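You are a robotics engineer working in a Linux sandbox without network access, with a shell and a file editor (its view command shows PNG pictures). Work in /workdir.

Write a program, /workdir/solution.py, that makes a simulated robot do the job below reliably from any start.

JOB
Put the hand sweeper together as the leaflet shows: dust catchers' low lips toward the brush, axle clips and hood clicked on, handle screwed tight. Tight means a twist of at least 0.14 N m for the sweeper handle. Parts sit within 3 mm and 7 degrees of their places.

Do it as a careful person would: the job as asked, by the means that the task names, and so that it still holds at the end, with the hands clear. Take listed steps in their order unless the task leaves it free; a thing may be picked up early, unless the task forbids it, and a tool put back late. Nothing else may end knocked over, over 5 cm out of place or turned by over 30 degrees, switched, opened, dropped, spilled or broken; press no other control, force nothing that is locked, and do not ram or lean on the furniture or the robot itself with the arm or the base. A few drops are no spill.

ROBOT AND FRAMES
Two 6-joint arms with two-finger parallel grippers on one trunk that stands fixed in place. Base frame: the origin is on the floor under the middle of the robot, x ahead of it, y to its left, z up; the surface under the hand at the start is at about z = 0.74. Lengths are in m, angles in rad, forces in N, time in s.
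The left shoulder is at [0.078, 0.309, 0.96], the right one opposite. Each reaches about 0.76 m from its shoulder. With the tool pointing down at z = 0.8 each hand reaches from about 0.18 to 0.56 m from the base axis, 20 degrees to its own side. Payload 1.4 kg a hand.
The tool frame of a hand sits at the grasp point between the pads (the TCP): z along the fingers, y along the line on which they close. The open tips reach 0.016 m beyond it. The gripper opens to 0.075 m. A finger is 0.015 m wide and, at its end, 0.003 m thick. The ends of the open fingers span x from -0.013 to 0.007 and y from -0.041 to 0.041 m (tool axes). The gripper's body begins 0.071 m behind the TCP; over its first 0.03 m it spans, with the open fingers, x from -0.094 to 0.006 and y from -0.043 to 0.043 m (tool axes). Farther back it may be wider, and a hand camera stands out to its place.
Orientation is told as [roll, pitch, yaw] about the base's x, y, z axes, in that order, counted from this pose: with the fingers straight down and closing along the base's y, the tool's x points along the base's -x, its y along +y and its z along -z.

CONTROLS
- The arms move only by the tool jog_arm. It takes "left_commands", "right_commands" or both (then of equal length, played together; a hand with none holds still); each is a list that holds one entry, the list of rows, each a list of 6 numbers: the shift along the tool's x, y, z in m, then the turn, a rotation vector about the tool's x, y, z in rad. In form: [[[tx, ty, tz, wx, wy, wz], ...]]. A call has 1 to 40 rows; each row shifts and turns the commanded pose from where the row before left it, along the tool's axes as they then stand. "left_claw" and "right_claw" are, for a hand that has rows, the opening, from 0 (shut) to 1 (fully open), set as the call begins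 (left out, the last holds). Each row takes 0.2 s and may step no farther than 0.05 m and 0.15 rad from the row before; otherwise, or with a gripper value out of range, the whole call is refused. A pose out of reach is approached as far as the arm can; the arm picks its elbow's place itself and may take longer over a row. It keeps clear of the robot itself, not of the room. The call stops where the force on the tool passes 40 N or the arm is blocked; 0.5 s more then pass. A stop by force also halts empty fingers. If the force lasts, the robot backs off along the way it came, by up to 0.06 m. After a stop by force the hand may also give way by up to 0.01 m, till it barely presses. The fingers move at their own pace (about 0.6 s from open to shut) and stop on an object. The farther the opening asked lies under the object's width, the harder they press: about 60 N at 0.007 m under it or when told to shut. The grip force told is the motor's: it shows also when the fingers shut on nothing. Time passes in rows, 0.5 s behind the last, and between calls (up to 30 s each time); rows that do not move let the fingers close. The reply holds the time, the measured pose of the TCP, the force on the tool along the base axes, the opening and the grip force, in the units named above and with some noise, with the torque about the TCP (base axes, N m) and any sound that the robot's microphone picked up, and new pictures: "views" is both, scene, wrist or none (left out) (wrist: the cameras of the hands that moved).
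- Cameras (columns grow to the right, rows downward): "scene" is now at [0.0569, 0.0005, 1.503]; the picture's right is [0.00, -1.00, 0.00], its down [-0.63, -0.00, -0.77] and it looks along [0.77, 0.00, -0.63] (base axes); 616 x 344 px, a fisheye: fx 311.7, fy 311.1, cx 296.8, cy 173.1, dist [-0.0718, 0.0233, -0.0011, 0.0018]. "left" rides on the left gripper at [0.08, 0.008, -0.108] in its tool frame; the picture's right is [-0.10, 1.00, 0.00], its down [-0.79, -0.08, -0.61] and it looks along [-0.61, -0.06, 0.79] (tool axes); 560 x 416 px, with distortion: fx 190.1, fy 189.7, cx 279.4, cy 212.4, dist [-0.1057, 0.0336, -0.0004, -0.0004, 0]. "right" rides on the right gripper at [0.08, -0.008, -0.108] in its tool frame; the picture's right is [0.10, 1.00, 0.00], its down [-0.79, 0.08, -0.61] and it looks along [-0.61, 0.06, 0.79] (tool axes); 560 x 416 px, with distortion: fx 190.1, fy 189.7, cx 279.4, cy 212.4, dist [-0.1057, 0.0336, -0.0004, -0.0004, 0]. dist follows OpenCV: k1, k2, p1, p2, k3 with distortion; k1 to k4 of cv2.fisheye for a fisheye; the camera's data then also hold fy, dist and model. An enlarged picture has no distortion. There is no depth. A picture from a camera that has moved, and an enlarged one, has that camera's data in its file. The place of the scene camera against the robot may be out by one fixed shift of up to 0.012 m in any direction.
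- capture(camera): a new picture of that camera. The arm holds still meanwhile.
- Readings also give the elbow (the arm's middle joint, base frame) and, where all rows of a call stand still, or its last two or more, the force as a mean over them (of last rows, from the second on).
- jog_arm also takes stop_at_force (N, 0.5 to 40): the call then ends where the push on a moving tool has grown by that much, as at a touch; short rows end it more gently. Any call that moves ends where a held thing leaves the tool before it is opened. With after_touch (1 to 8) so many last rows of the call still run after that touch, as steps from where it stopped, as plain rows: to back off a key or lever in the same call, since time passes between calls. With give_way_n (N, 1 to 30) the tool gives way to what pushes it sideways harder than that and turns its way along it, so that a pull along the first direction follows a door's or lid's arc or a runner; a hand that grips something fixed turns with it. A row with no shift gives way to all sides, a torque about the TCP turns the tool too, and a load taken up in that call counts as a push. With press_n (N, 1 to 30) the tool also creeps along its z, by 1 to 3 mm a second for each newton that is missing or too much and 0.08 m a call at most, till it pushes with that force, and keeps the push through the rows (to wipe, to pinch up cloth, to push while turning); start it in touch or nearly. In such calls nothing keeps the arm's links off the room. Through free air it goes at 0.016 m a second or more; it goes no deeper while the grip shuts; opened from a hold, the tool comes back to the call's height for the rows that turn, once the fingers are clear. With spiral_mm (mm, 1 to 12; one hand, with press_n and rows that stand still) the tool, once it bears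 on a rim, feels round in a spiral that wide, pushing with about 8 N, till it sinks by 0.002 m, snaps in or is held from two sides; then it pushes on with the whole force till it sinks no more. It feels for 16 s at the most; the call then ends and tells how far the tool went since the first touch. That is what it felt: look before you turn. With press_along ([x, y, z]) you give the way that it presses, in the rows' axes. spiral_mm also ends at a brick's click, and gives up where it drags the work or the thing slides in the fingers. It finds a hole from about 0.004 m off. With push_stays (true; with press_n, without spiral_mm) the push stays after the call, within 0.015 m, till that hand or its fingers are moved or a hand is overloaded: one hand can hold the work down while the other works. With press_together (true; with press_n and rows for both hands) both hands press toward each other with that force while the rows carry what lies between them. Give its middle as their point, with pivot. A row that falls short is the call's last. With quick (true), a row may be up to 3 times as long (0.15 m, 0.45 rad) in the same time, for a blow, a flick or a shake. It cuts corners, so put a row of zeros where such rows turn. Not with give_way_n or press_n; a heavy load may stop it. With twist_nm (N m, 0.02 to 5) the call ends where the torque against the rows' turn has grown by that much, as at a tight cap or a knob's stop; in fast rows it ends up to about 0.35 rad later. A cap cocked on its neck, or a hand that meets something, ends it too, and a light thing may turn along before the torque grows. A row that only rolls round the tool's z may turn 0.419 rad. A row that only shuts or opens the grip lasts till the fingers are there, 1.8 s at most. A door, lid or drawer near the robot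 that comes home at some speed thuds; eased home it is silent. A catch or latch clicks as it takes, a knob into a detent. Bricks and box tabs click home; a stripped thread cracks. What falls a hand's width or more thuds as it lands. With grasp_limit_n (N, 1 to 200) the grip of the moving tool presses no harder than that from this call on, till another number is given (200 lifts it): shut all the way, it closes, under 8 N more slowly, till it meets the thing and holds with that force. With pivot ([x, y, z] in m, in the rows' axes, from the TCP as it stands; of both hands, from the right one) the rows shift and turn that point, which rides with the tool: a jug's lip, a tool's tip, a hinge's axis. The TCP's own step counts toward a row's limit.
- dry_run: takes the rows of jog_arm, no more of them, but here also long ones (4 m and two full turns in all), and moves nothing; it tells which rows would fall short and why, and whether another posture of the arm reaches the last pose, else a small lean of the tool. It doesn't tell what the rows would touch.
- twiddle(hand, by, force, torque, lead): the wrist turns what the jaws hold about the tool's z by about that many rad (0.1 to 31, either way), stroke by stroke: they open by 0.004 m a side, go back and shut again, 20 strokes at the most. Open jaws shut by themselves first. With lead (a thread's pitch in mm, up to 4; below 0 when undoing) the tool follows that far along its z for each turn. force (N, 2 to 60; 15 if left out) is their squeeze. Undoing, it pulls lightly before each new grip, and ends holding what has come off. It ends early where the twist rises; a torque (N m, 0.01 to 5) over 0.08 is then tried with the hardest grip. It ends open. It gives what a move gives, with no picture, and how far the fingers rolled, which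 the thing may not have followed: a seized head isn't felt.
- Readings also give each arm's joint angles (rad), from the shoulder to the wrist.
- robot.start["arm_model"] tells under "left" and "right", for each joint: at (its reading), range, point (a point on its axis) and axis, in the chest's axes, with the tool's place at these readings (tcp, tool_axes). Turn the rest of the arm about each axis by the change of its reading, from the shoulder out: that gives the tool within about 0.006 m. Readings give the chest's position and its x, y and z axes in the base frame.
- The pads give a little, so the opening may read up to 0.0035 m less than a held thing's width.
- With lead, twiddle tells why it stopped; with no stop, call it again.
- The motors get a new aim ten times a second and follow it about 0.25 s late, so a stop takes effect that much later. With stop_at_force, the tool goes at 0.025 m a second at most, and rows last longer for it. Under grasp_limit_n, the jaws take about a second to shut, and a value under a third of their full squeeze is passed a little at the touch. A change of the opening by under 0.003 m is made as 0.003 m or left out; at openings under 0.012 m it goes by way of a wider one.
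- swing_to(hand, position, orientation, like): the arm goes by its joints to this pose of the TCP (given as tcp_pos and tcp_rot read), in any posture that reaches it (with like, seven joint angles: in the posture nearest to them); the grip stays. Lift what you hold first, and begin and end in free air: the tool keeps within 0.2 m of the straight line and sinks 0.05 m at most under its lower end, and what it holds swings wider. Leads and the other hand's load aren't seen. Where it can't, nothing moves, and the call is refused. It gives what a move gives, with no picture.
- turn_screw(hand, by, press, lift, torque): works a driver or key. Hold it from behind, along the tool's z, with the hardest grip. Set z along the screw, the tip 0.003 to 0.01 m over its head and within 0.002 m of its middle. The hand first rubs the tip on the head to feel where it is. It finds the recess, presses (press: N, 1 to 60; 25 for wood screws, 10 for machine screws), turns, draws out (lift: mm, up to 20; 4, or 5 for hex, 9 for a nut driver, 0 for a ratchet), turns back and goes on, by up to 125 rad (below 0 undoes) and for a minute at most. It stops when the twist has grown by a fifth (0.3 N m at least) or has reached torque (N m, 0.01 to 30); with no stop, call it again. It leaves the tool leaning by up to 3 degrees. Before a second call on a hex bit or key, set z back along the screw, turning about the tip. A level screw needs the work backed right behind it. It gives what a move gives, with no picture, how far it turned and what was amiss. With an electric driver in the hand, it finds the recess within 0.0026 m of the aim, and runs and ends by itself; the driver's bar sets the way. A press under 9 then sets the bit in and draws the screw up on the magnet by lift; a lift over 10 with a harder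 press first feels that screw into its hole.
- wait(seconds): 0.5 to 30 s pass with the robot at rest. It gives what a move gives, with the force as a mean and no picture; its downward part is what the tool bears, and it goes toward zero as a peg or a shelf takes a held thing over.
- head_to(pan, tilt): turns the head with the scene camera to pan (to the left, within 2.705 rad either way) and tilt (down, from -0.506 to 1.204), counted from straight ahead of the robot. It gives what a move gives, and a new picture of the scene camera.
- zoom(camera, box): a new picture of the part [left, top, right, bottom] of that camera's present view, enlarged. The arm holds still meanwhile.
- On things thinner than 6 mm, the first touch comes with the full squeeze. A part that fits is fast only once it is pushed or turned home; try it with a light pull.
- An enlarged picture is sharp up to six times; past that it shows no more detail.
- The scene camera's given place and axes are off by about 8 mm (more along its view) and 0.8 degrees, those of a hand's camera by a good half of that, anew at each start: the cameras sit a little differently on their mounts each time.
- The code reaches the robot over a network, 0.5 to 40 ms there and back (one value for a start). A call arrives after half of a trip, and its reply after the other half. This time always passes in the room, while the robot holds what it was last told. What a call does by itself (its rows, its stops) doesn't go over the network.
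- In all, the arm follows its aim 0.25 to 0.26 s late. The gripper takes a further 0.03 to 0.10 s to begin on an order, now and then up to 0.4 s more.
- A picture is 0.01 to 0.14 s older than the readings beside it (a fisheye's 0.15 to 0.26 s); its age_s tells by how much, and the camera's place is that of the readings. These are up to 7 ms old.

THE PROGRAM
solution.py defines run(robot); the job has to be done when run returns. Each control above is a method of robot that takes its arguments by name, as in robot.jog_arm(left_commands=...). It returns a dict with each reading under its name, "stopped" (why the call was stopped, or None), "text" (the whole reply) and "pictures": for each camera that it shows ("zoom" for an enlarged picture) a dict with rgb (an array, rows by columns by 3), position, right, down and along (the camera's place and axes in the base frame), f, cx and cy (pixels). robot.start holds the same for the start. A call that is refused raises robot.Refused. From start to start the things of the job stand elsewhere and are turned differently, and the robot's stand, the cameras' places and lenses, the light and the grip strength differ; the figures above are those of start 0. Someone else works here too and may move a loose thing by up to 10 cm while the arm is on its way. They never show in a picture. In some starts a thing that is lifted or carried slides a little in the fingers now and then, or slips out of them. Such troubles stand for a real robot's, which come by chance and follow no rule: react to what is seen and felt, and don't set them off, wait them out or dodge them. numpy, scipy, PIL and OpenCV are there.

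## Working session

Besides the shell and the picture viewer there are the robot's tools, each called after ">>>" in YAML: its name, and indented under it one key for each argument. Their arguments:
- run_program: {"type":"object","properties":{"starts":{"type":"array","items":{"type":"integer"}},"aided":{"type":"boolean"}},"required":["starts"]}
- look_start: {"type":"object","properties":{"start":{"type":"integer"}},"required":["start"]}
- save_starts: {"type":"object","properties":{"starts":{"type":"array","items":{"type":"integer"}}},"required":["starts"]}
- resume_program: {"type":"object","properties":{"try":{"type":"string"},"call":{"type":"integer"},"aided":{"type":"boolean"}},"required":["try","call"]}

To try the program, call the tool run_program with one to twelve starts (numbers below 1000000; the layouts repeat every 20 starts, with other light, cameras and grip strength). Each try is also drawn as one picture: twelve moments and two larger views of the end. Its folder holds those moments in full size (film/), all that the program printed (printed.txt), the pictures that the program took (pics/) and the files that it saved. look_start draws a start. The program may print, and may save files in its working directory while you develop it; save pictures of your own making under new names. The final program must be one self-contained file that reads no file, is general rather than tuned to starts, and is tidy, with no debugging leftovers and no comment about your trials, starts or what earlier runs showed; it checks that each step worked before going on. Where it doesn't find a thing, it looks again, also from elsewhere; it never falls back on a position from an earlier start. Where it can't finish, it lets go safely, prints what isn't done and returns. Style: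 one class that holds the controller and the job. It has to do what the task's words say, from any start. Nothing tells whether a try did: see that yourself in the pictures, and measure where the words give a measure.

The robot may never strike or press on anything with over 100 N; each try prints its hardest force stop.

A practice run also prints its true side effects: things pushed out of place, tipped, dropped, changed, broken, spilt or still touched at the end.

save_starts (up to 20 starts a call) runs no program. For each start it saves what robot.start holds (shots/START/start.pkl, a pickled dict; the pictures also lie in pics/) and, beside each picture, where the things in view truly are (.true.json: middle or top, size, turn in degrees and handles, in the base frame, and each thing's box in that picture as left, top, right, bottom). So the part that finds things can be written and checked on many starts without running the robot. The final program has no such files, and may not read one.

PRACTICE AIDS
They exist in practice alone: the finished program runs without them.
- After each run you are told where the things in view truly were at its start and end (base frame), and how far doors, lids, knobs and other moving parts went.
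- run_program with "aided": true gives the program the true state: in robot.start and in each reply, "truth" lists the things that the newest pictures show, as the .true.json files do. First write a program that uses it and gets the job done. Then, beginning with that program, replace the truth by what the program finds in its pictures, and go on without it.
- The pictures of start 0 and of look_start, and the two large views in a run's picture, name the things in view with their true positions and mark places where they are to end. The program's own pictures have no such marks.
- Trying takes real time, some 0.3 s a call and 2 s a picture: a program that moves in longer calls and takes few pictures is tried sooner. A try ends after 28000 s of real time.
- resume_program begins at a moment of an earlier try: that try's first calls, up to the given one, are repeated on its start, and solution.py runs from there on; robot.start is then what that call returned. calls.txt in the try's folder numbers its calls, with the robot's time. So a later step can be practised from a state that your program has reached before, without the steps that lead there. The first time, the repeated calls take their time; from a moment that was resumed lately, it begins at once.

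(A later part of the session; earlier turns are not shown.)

View /tmp/m.jpg

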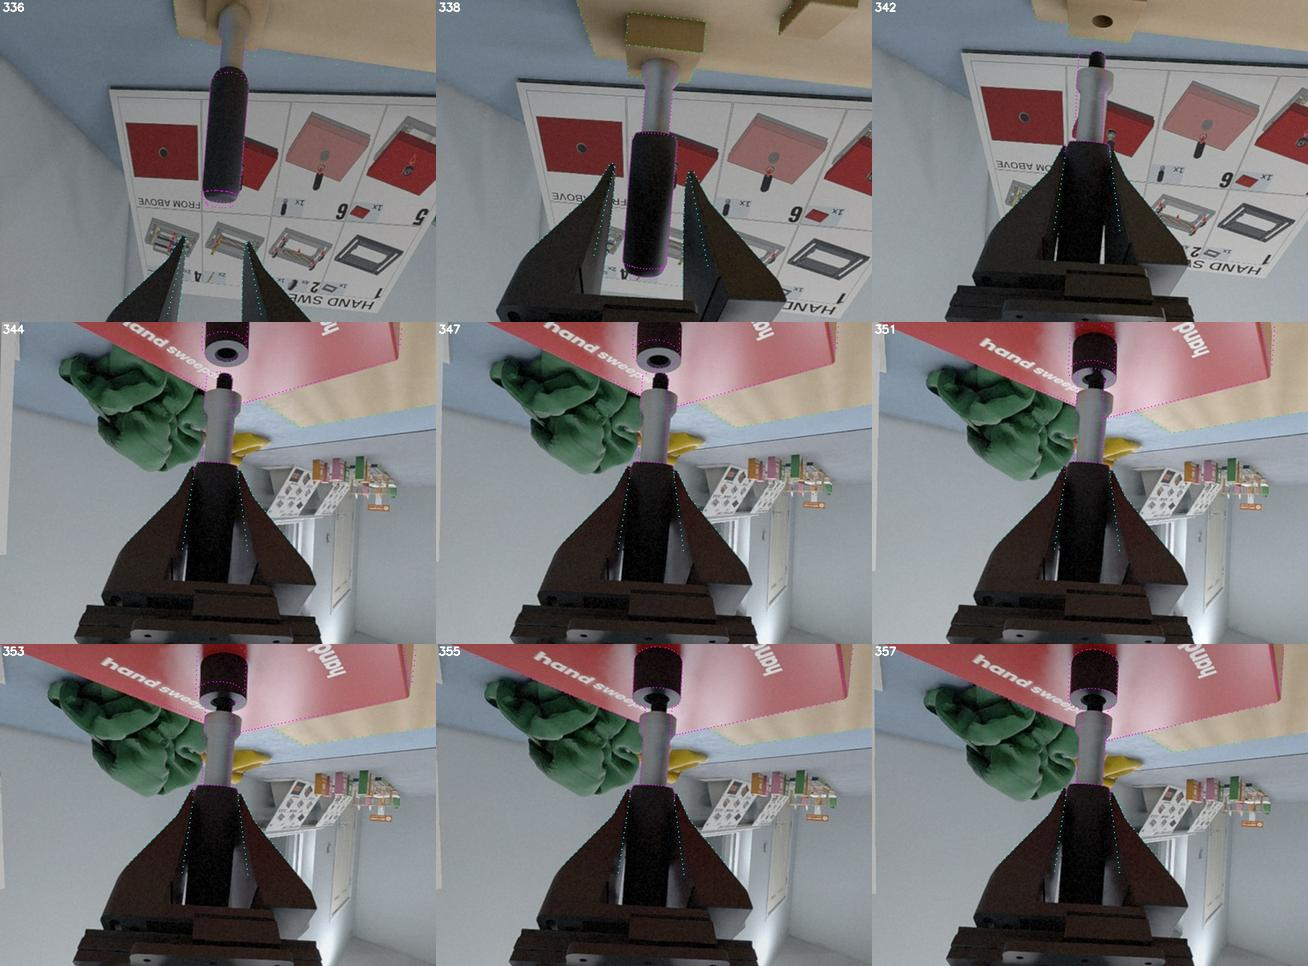

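```bash
cd /workdir && wc -l src/*.py dev/*.py && cat src/a_geom.py
```

```text
   174 src/a_geom.py
   283 src/b_model.py
   345 src/c_vision.py
   609 src/d_job.py
    61 dev/base.py
    48 dev/bundle.py
    29 dev/cams.py
    48 dev/ctl.py
    11 dev/draw.py
    25 dev/e1.py
    36 dev/e2.py
    35 dev/e3.py
    22 dev/e4.py
     8 dev/env.py
   155 dev/harness.py
    60 dev/hbundle.py
     8 dev/mont.py
    36 dev/off.py
    69 dev/pmodel.py
    14 dev/rect.py
    27 dev/shapefit.py
     6 dev/sub.py
    13 dev/t1.py
     7 dev/t2.py
    20 dev/t3.py
    16 dev/tiletest.py
     6 dev/trace.py
    13 dev/x1.py
  2184 total
import collections
import functools
import itertools
import math
from types import SimpleNamespace

import cv2
import numpy as np
from scipy.spatial.transform import Rotation

X, Y, Z = np.eye(3)


# ---------------------------------------------------------------- rigid motions

def turn(vector):
    """Rotation matrix of a rotation vector given in degrees."""
    return Rotation.from_rotvec(np.array(vector, float), degrees=True).as_matrix()


def turn_of(matrix):
    """Rotation vector, in degrees, of a rotation matrix or a pose."""
    return Rotation.from_matrix(matrix[:3, :3]).as_rotvec(degrees=True)


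def pose(place=(0, 0, 0), axes=np.eye(3)):
    result = np.eye(4)
    result[:3, :3], result[:3, 3] = axes, place
    return result


def inverse(a):
    return pose(-a[:3, :3].T @ a[:3, 3], a[:3, :3].T)


def carry(a, points):
    return np.asarray(points, float) @ a[:3, :3].T + a[:3, 3]


def shifted(a, shift):
    return pose(a[:3, 3] + shift, a[:3, :3])


def turned(a, vector, about=None):
    """Pose a, turned by a rotation vector about a point (its own origin if none)."""
    about = a[:3, 3] if about is None else np.asarray(about, float)
    return pose(about, turn(vector)) @ pose(-about) @ a


def screw(six):
    return pose(six[:3], turn(six[3:]))


def screw_of(a):
    return np.r_[a[:3, 3], turn_of(a)]


def gap(a, b):
    """Shift and turn, along the common axes, that take pose a to pose b."""
    return np.r_[b[:3, 3] - a[:3, 3], turn_of(b[:3, :3] @ a[:3, :3].T)]


def unit(v):
    v = np.asarray(v, float)
    return v / (np.linalg.norm(v, axis=-1, keepdims=True) + 1e-12)


def norm(v):
    return float(np.linalg.norm(v))


# ---------------------------------------------------------------- shapes

WOOD, GREY, YELLOW, BLUE, WHITE, RED, BLACK, STEEL, TABLE, OLIVE, UNKNOWN = range(11)
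PAINTS = np.array([[170, 140, 100], [98, 103, 112], [210, 175, 45], [55, 92, 145],
                   [180, 180, 176], [170, 50, 50], [36, 36, 38], [135, 135, 135],
                   [105, 125, 145], [110, 90, 40], [90, 90, 90]], float)
VIVID = (YELLOW, BLUE)
# How the paints look, in light and in shade, once the board is brought to its own colour.
PALETTE = [(WOOD, (170, 140, 100)), (WOOD, (90, 70, 48)), (WHITE, (110, 113, 92)), (WHITE, (190, 195, 160)),
           (YELLOW, (85, 58, 12)), (YELLOW, (200, 158, 50)), (RED, (90, 28, 14)), (RED, (170, 75, 60)),
           (RED, (205, 135, 122)), (TABLE, (134, 152, 143)), (TABLE, (80, 94, 92)), (BLUE, (35, 42, 60)),
           (BLUE, (55, 85, 115)), (BLACK, (30, 26, 22)), (BLACK, (42, 42, 36)), (GREY, (88, 90, 86))]


def loft(lower, upper, paint, round_=False, drawn=True):
    """A convex solid between two rings of points. Only drawn solids give edges to fit."""
    lower, upper = np.array(lower, float), np.array(upper, float)
    count = len(lower)
    corners = np.r_[lower, upper]
    low2, up2 = np.roll(lower, -1, 0), np.roll(upper, -1, 0)
    normals = unit(np.r_[np.cross(up2 - lower, upper - low2),
                         [np.cross(lower, low2).sum(0), np.cross(upper, up2).sum(0)]])
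    anchors = np.r_[(lower + low2 + upper + up2) / 4, [lower.mean(0), upper.mean(0)]]
    normals *= np.sign(((anchors - corners.mean(0)) * normals).sum(1))[:, None]
    sides = normals[:count]
    caps = [np.tile(normals[count + i], (count, 1)) for i in (0, 1)]
    edges = np.concatenate([np.stack([lower, low2, sides, caps[0]], 1),
                            np.stack([upper, up2, sides, caps[1]], 1),
                            np.stack([lower, upper, sides, np.roll(sides, 1, 0)], 1)])
    smooth = np.r_[np.zeros(2 * count, bool), np.full(count, round_)]
    keep = slice(None) if drawn else slice(0)
    return SimpleNamespace(planes=np.c_[normals, (normals * anchors).sum(1)], corners=corners,
                           edges=edges[keep], smooth=smooth[keep], paint=paint)


def box(xs, ys, zs, paint, drawn=True):
    ring = [(xs[0], ys[0]), (xs[1], ys[0]), (xs[1], ys[1]), (xs[0], ys[1])]
    return loft(*[[(x, y, z) for x, y in ring] for z in zs], paint, drawn=drawn)


def prism(outline, ys, paint):
    """An outline of (x, z) points, drawn out along y."""
    return loft(*[[(x, y, z) for x, z in outline] for y in ys], paint)


def rod(axis, through, ends, radii, paint, sides=24, drawn=True):
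    """A cylinder or cone along axis 0, 1 or 2."""
    angles = (np.arange(sides) + 0.5) * 2 * np.pi / sides
    rings = [np.roll(np.c_[np.full(sides, end), r * np.cos(angles), r * np.sin(angles)], axis, 1)
             + through for end, r in zip(ends, np.broadcast_to(radii, 2))]
    return loft(*rings, paint, round_=True, drawn=drawn)


def around(middle, half):
    return middle - half, middle + half


def shape(solids):
    """Solids packed into arrays for ray casting."""
    most = max(len(s.planes) for s in solids)
    dots = np.concatenate([np.linspace(a, b, int(norm(b - a) / 10) + 2) for s in solids for a, b in s.edges[:, :2]]
                          + [s.corners for s in solids])
    return SimpleNamespace(
        dots=dots[np.unique(np.rint(dots / 3), axis=0, return_index=True)[1]],
        planes=np.array([np.r_[s.planes, np.tile(s.planes[-1], (most - len(s.planes), 1))]
                         for s in solids], np.float32),
        low=np.array([s.corners.min(0) for s in solids], np.float32),
        high=np.array([s.corners.max(0) for s in solids], np.float32),
        middle=(dots.min(0) + dots.max(0)) / 2, hulls=[s.corners for s in solids],
        edges=np.concatenate([s.edges for s in solids]),
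        smooth=np.concatenate([s.smooth for s in solids]),
        paints=np.array([s.paint for s in solids]))


def cast(bodies, origin, rays):
    """Depth, surface normal, paint and body number where rays first meet (shape, pose) bodies."""
    depth, normal = np.full(len(rays), 1e5), np.tile(Z, (len(rays), 1))
    paint, owner = np.full(len(rays), TABLE), np.full(len(rays), -1)
    for number, (form, place) in enumerate(bodies):
        start = carry(inverse(place), origin).astype(np.float32)
        ways = (rays @ place[:3, :3] + 1e-9).astype(np.float32)
        a, b = (form.low.min(0) - start) / ways, (form.high.max(0) - start) / ways
        near = np.flatnonzero(np.minimum(a, b).max(1).clip(0) <= np.maximum(a, b).min(1))
        enter, leave = np.float32(0), np.float32(1e5)
        for k in range(3):
            a = (form.low[:, k] - start[k]) / ways[near, k, None]
            b = (form.high[:, k] - start[k]) / ways[near, k, None]
            enter, leave = np.maximum(enter, np.minimum(a, b)), np.minimum(leave, np.maximum(a, b))
        ray, solid = np.nonzero(enter <= leave)
        ray = near[ray]
        slope = np.einsum('pkc,pc->pk', form.planes[solid, :, :3], ways[ray])
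        reach = (form.planes[:, :, 3] - form.planes[:, :, :3] @ start)[solid] / (slope + 1e-12)
        entries = np.where(slope < 0, reach, -1e9)
        face, first = entries.argmax(1), entries.max(1)
        hit = (first <= np.where(slope >= 0, reach, 1e9).min(1)) & (first > 0) & (first < depth[ray])
        order = np.flatnonzero(hit)
        order = order[np.argsort(-first[order])]
        ray, solid = ray[order], solid[order]
        depth[ray], paint[ray], owner[ray] = first[order], form.paints[solid], number
        normal[ray] = form.planes[solid, face[order], :3] @ place[:3, :3].T
    return depth, normal, paint, owner
```

```bash
cd /workdir && cat src/b_model.py
```

```text
def clearance(bodies, points, radii, far=12.0):
    """The least room between balls and (shape, pose) bodies, told up to far."""
    least = far
    for form, place in bodies:
        local, reach = carry(inverse(place), points), far + radii[:, None]
        near = np.flatnonzero(((local > form.low.min(0) - reach) & (local < form.high.max(0) + reach)).all(1))
        local = local[near]
        outside = np.maximum(form.low - local[:, None], local[:, None] - form.high).clip(0)
        apart = np.linalg.norm(outside, axis=2)
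        point, solid = np.nonzero(apart < reach[near])
        if len(point):
            planes = form.planes[solid]
            depth = (np.einsum('pkc,pc->pk', planes[:, :, :3], local[point]) - planes[:, :, 3]).max(1)
            room = np.where(depth > 0, np.maximum(depth, apart[point, solid]), depth)
            least = min(least, float((room - radii[near[point]]).min()))
    return least


# ---------------------------------------------------------------- the kit (mm)
# The board's axes are the working frame: x away from the robot, y to its left, z up from its top.

SIDES = (1, -1)
ORIGIN = (0, 0, 0)
BOARD_HALF = np.array([160, 410])
TABLE_TOP = -9
NEST = (40, 0, 0)
AXLE_HEIGHT = 20.5
WHEEL_STANDS = [(-110.5, y, AXLE_HEIGHT) for y in (90, 30, -30, -90)]
ROLLER_STAND = (-120.5, -265.3, 20.2)
COMB_STANDS = [(-55.1, -265.4, 2), (-15.1, -265.4, 2)]
HANDLE_STAND = (125, -365, 4)
SEARCHED = (200, 500)


def board_shape():
    solids = [box((-160, 160), (-410, 410), (TABLE_TOP, 0), WOOD),
              box((-159, 159), (-409, 409), (-40, -0.5), WOOD, drawn=False),
              box((-260, 420), (-600, 700), (-40, TABLE_TOP), TABLE, drawn=False),
              box((-68, -2.2), around(-265.4, 85.2), (0, 9.7), WOOD),
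              box(around(HANDLE_STAND[0], 20.1), around(HANDLE_STAND[1], 20.1), (0, 15.7), WOOD)]
    cradles = [(stand, 7.5, 13.6) for stand in WHEEL_STANDS] + [(ROLLER_STAND, 76, 82.2)]
    for s in SIDES:
        for t in SIDES:
            solids += [box((NEST[0] + t * 76.9, NEST[0] + t * 86.3), (s * 85.3, s * 106.7), (0, 9.7), WOOD),
                       box((NEST[0] + t * 51.4, NEST[0] + t * 72.8), (s * 110.7, s * 120.2), (0, 9.7), WOOD),
                       box(around(60 + t * 25, 11.7), (-245 + s * 45.4, -245 + s * 66), (0, 7.3), WOOD)]
        for (x, y, _), inner, outer in cradles:
            ys = (y + s * inner, y + s * outer)
            solids.append(box(around(x, 9.7), ys, (0, 17.5), WOOD))
            solids += [box((x + t * 4.5, x + t * 9.7), ys, (17.5, 22.6), WOOD) for t in SIDES]
    return shape(solids)


def frame_shape():
    solids = []
    for s in SIDES:
        solids += [box((s * 72.1, s * 76), (-110, 110), (0, 28), GREY),
                   box((s * 30, s * 72.1), (-76, 76), (0, 4), GREY),
                   box((-72.1, 72.1), (s * 107, s * 110), (0, 28), GREY)]
        for ys, notches in (((s * 76, s * 86.1), (-36, 0, 36)), ((s * 102, s * 107), (-36, 36))):
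            solids.append(box((-72.1, 72.1), ys, (0, 17.7), GREY))
            starts = [(-72.1, -72.1)] + [(x + 3.4, x + 5) for x in notches]
            ends = [(x - 3.4, x - 5) for x in notches] + [(72.1, 72.1)]
            for (a, a_top), (b, b_top) in zip(starts, ends):
                solids.append(prism([(a, 17.7), (b, 17.7), (b, 26), (b_top, 28), (a_top, 28), (a, 26)], ys, GREY))
        for t in SIDES:
            peg, ys = (t * 58, s * 81, 0), (s * 71, s * 76)
            solids += [rod(2, peg, (28, 31.8), 2.4, GREY, 12), rod(2, peg, (31.8, 34.6), (2.4, 1.2), GREY, 12),
                       box(around(t * 25, 4.55), ys, (0, 16), GREY)]
            cheek = ((4.55, 16), (1.8, 16), (1.8, 26), (2.9, 28), (4.55, 28))
            solids += [prism([(t * 25 + u * x, z) for x, z in cheek], ys, GREY) for u in SIDES]
    return shape(solids)


def wheel_shape():
    return shape([rod(1, ORIGIN, (-4, 4), 20, BLACK), rod(1, ORIGIN, (-6.6, 6.6), 14.6, WHITE),
                  rod(1, ORIGIN, (-12.3, 12.3), 3, STEEL, 12)]
                 + [rod(1, ORIGIN, (s * 4, s * 6), (20, 18), BLACK) for s in SIDES])


def roller_shape():
    bristles = rod(1, ORIGIN, (-50, 50), 18.5, BLACK)
    bristles.edges, bristles.smooth = bristles.edges[bristles.smooth], bristles.smooth[bristles.smooth]
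    return shape([bristles, rod(1, ORIGIN, (-68, 68), 8.1, YELLOW), rod(1, ORIGIN, (-74.9, 74.9), 7.3, BLACK),
                  rod(1, ORIGIN, (-83.6, 83.6), 3, STEEL, 12)]
                 + [rod(1, ORIGIN, (s * 68, s * 69.7), (8.1, 7.35), YELLOW) for s in SIDES]
                 + [rod(1, ORIGIN, (s * 83.6, s * 84.8), (3, 2), STEEL, 12) for s in SIDES])


def clip_shape():
    return shape([box((-68.1, 68.1), (-4.9, 4.9), (0, 5.8), YELLOW),
                  box((-15.8, 15.8), (-2.7, 2.7), (5.8, 24.6), YELLOW)]
                 + [box(around(x, 2.3), (-4, 4), (-3, 0), YELLOW) for x in (-36, 0, 36)]
                 + [rod(2, (s * 58, 0, 0), (-0.02, 5.82), 2.8, BLACK, 12) for s in SIDES])


def comb_shape():
    return shape([box((-1.45, 1.45), (-75.5, 75.5), (8, 17.9), BLUE),
                  box((-1.45, 1.45), (-15.8, 15.8), (17.9, 35.9), BLUE),
                  box((-1, 1), (-70, 70), (0, 8), UNKNOWN, drawn=False)]
                 + [box((-1.45, 1.45), (s * 70, s * 75.4), (0, 8), BLUE) for s in SIDES])


def catcher_shape():
    """Its low lip is at +x."""
    return shape([box((-20.35, 20.35), (-74.9, 74.9), (0, 2), WHITE),
                  box((-20.35, -18), (-74.9, 74.9), (2, 22), WHITE),
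                  box((18, 20.35), (-74.9, 74.9), (2, 6.7), WHITE),
                  box((-17.4, 12), (-2.3, 2.3), (2, 45.9), WHITE)]
                 + [box((-18, 18), (s * 72.6, s * 74.9), (2, 22), WHITE) for s in SIDES])


def hood_shape():
    rings = [[(x, y, z), (-x, y, z), (-x, -y, z), (x, -y, z)] for x, y, z in ((79.4, 113.9, 0.5), (78.4, 112.3, 36.8))]
    return shape([loft(*rings, RED), rod(2, ORIGIN, (36.8, 56.9), 13.9, BLACK)])


def handle_shape():
    return shape([rod(2, ORIGIN, (0, 53.3), 8.1, STEEL), rod(2, ORIGIN, (53.3, 128), 13.4, BLACK),
                  rod(2, ORIGIN, (128, 134), (13.4, 9.8), BLACK)])


# ---------------------------------------------------------------- hands and arms

DOWN = np.diag([-1.0, 1.0, -1.0])
PAD = np.array([-2.0, 0.0, 10.0])
FINGER_FRONT = 6.5
FINGER_CUTS = np.array([(16, -6.8, 2.45), (-11.5, -26.5, 7.35), (-38, -43, 18.4), (-60, -93, 27.4)])  # z, back, thick
FRICTION = np.array([7.5, 11.0, 8.5, 6.5, 5.5, 5.0]) / 1000
BACKLASH = 0.004
STIFFNESS = np.array([80.0, 80.0, 80.0, 10.0, 10.0, 10.0])
SIDEWAYS = np.array([True, False, False, False, True, True])
JOINT_LOW = np.array([-2.5, -1.5, 0.2, -1.27, -1.5, -2.04])
JOINT_HIGH = np.array([2.5, 2.0, 2.75, 1.76, 1.5, 2.04])


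@functools.lru_cache(maxsize=64)
def hand_shape(opening):
    solids = [box((-94, 10), (-46, 46), (-101, -62), UNKNOWN, drawn=False),
              rod(2, (-44.5, 0, 0), (-270, -101), 42, UNKNOWN, 12, drawn=False),
              box((-15, 85), (-14, 14), (-142, -116), UNKNOWN, drawn=False),
              box((72, 110), (-24, 24), (-138, -109), UNKNOWN, drawn=False)]
    for s in SIDES:
        inner = s * (opening / 2 + 0.23)
        rings = [[(FINGER_FRONT, inner, z), (FINGER_FRONT, inner + s * thick, z),
                  (back, inner + s * thick, z), (back, inner, z)] for z, back, thick in FINGER_CUTS]
        solids += [loft(a, b, BLACK) for a, b in zip(rings, rings[1:])]
        solids.append(box((-94, 10), (inner - s * 3, inner + s * 28), (-72, -52), UNKNOWN, drawn=False))
    return shape(solids)


@functools.lru_cache(maxsize=None)
def hand_balls(opening):
    """Centres and radii of balls that cover the hand, in the tool's axes."""
    balls = [(88, 0, -118, 28)] + [(x, 0, -128, 11) for x in range(0, 80, 15)]
    balls += [(-44.5, 0, z, 44) for z in range(-125, -280, -30)]
    balls += [(x, y, z, 11) for x in np.linspace(-87, 0, 7) for y in np.linspace(-38, 38, 6) for z in (-72, -95)]
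    for z in (16, 14, 11, 8, 4, 0, -5, -11, -18, -25, -32, -39, -46, -53, -60, -68):
        back, thick = (np.interp(-z, -FINGER_CUTS[:, 0], FINGER_CUTS[:, k]) for k in (1, 2))
        balls += [(x, s * (opening / 2 + out), z, max(-z - 5, 0) / 15) for s in SIDES for out in (0, thick)
                  for x in np.linspace(back, FINGER_FRONT, 4 + int(-back / 12))]
    balls = np.array(balls, float)
    return balls[:, :3], balls[:, 3]


TIPS = hand_balls(0)[0][:, 2] > 5
JAW_PLAY = 13


def first_joint(side):
    return np.array([60.0, 300.0 if side == 'left' else -300.0, 960.0])


def joints_of(side, tool):
    """The six joint angles for a tool pose in the base frame, and how far the arm stretches for it."""
    x, y, z = tool[:3, :3].T
    wrist = tool[:3, 3] - 166.1 * z - 44.5 * x - first_joint(side)
    swing = math.atan2(wrist[1], wrist[0])
    out = np.array([math.cos(swing), math.sin(swing), 0])
    pitch = math.atan2(z @ out, z[2]) % math.tau
    far, high = wrist @ out - 20 - 74 * math.sin(pitch), wrist[2] - 74 * math.cos(pitch)
    stretch = math.hypot(far, high)
    elbow = math.acos(max(-1, min(0.975, (stretch ** 2 - 264 ** 2 - 252.2 ** 2) / (2 * 264 * 252.2))))
    shoulder = math.atan2(far, high) - math.atan2(252.2 * math.sin(elbow), 264 + 252.2 * math.cos(elbow))
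    hinge = Z * math.sin(pitch) - out * math.cos(pitch)
    aside = math.asin(max(-1, min(1, z[1] * out[0] - z[0] * out[1])))
    return np.array([swing, shoulder, elbow, pitch - shoulder - elbow, aside,
                     math.atan2(-y @ hinge, -x @ hinge)]), stretch


def tool_of(side, joints):
    a = np.degrees(joints)
    links = ((first_joint(side), Z), (20 * X, Y), (264 * Z, Y), (252.2 * Z, Y), (74 * Z, -X), (166.1 * Z, -Z))
    turns = turn([axis * angle for (_, axis), angle in zip(links, a)])
    tool = np.eye(4)
    for (offset, _), axes in zip(links, turns):
        tool = tool @ pose(offset, axes)
    return tool @ pose(44.5 * X)


def give(side, joints, point, push, twist=0.0):
    """How far the aim must lie beyond the springy joints for a point of the tool to push (N) and twist (N m) along z."""
    tool = tool_of(side, joints) @ pose(point)
    rates = np.array([gap(tool, tool_of(side, joints + nudge) @ pose(point)) for nudge in np.eye(6) * 1e-5]) * 1e5
    return (push * rates[:, 2] / 1000 + twist * np.radians(rates[:, 5])) / STIFFNESS


# ---------------------------------------------------------------- kinds of parts

PITCHES = (-20, -10, 0, 10, 20, 30, 40, 48)
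HALF_TURN = pose(axes=turn(180 * Z))


def grasps(deepest, closing, approach, width, final=False, cost=0.0, pitches=PITCHES, liked=15):
    """Ways to hold a part, each a tool pose in its axes, with the fingertips reaching as far as deepest."""
    found = []
    for y in (closing, -closing):
        for pitch in pitches:
            axes = np.array([np.cross(y, approach), y, approach]).T @ turn(-pitch * Y)
            beyond = max((np.array([x, 0, FINGER_CUTS[0, 0]]) - PAD) @ axes.T @ approach
                         for x in (FINGER_FRONT, FINGER_CUTS[0, 1]))
            found.append(SimpleNamespace(tool=pose(deepest - axes @ PAD - beyond * approach, axes), width=width,
                                         way=approach, final=final, cost=cost + ((pitch - liked) / 25) ** 2))
    return found


def kind(name, form, paints, lies, holds, goals, period=180, spin=None, lean=(3, 3), entry=10, fit=(0.5, 0.5),
         drop=0, clicks=False, leaning=(), weight=0.0):
    """A kind of part.

    lies are its resting poses on a flat top, period the yaw after which it looks the same, and spin the axis
    that it is round about. goals are its places in the frame. It first meets the frame at entry above them,
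    and goes in if it is within fit along x and y.
    """
    flat, leaning = lies[:2] if len(lies) > 2 else lies[:1], list(leaning)
    twins = [pose(axes=turn(yaw * Z)) for yaw in range(0, 360, 15 if spin == 2 else period)]
    return SimpleNamespace(**locals())


def lying(height, axis=Z, angle=0):
    return pose((0, 0, height), turn(axis * angle))


WHEEL = kind('wheel', wheel_shape(), [BLACK], [lying(20), lying(11.5, X, 70)],
             grasps((0, 0, 5), Y, -Z, 13.2, final=True, pitches=(0, 10, 20, 30)),
             [pose((x, y, AXLE_HEIGHT)) for y in (94, -94) for x in (36, -36)],
             spin=1, entry=28, fit=(1.2, 0.7), drop=3.5)
ROLLER = kind('brush roller', roller_shape(), [BLACK], [lying(18.5)],
              grasps((0, 0, -8), X, -Z, 37, final=True, liked=10),
              [pose((0, 0, AXLE_HEIGHT))], spin=1, entry=15, fit=(1.2, 0.7), weight=0.3)
CLIP = kind('axle clip', clip_shape(), [YELLOW], [lying(5.2, X, 96.5), lying(5.2, X, -96.5), lying(7.3)],
            grasps((0, 0, 9), Y, -Z, 5.4, final=True)
            + [hold for s in SIDES for t in SIDES for hold in grasps((t * 48, s * 3.4, 2.9), Z, s * Y, 5.8)]
            + [hold for s in SIDES for hold in grasps((0, s * 2.2, 15), X, s * Y, 31.6, cost=2)],
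            [pose((0, y, 28)) for y in (81, -81)], lean=(14, 3), entry=10, fit=(0.8, 0.6), clicks=True,
            leaning=[lying(5, X, roll) for roll in (62, -62)])
CATCHER = kind('dust catcher', catcher_shape(), [WHITE], [lying(0)],
               grasps((-2.7, 0, 29), Y, -Z, 4.6, final=True)
               + grasps((-2.7, 0, 29), X, -Z, 29.4, final=True, cost=3),
               [pose((51, 0, 4), turn(180 * Z)), pose((-51, 0, 4))], period=360, lean=(3, 12), entry=31, fit=(0.6, 0.7))
COMB = kind('brush comb', comb_shape(), [BLUE], [shifted(lying(1.5, Y, 90), -18 * X), lying(0)],
            grasps((0, 0, 21), Y, -Z, 31.6, final=True) + grasps((0, 0, 21), X, -Z, 2.9, final=True, cost=3),
            [pose((x, 0, 16)) for x in (25, -25)], entry=18, fit=(0.8, 0.45))
HOOD = kind('hood', hood_shape(), [RED], [lying(0)],
            [hold for yaw in range(0, 180, 30) for hold in
             grasps((0, 0, 39), turn(yaw * Z) @ Y, -Z, 28, final=True, cost=min(yaw, 180 - yaw) / 30)],
            [pose((0, 0, 22))], entry=10, fit=(0.5, 0.5), clicks=True, weight=2.1)
HANDLE = kind('handle', handle_shape(), [BLACK], [lying(11, X, 86)],
              [SimpleNamespace(tool=pose(72 * Z, axes) @ pose((5, 0, -2)), width=26.8, way=axes[:, 2], final=True,
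                               cost=((tilt - 55) / 20) ** 2)
               for tilt in (45, 55, 65) for axes in [turn(-tilt * Y) @ DOWN]],
              [pose((0, 0, 66))], period=360, spin=2, entry=13, weight=1.0)


def upright(sort, place, up=Z):
    """The same pose of a round part, rolled so that its z is as near to up as can be."""
    if sort.spin != 1 or abs(place[:3, 1] @ up) > 0.99:
        return place
    y = place[:3, 1]
    x = unit(np.cross(y, up))
    return pose(place[:3, 3], np.array([x, y, np.cross(x, y)]).T)
```

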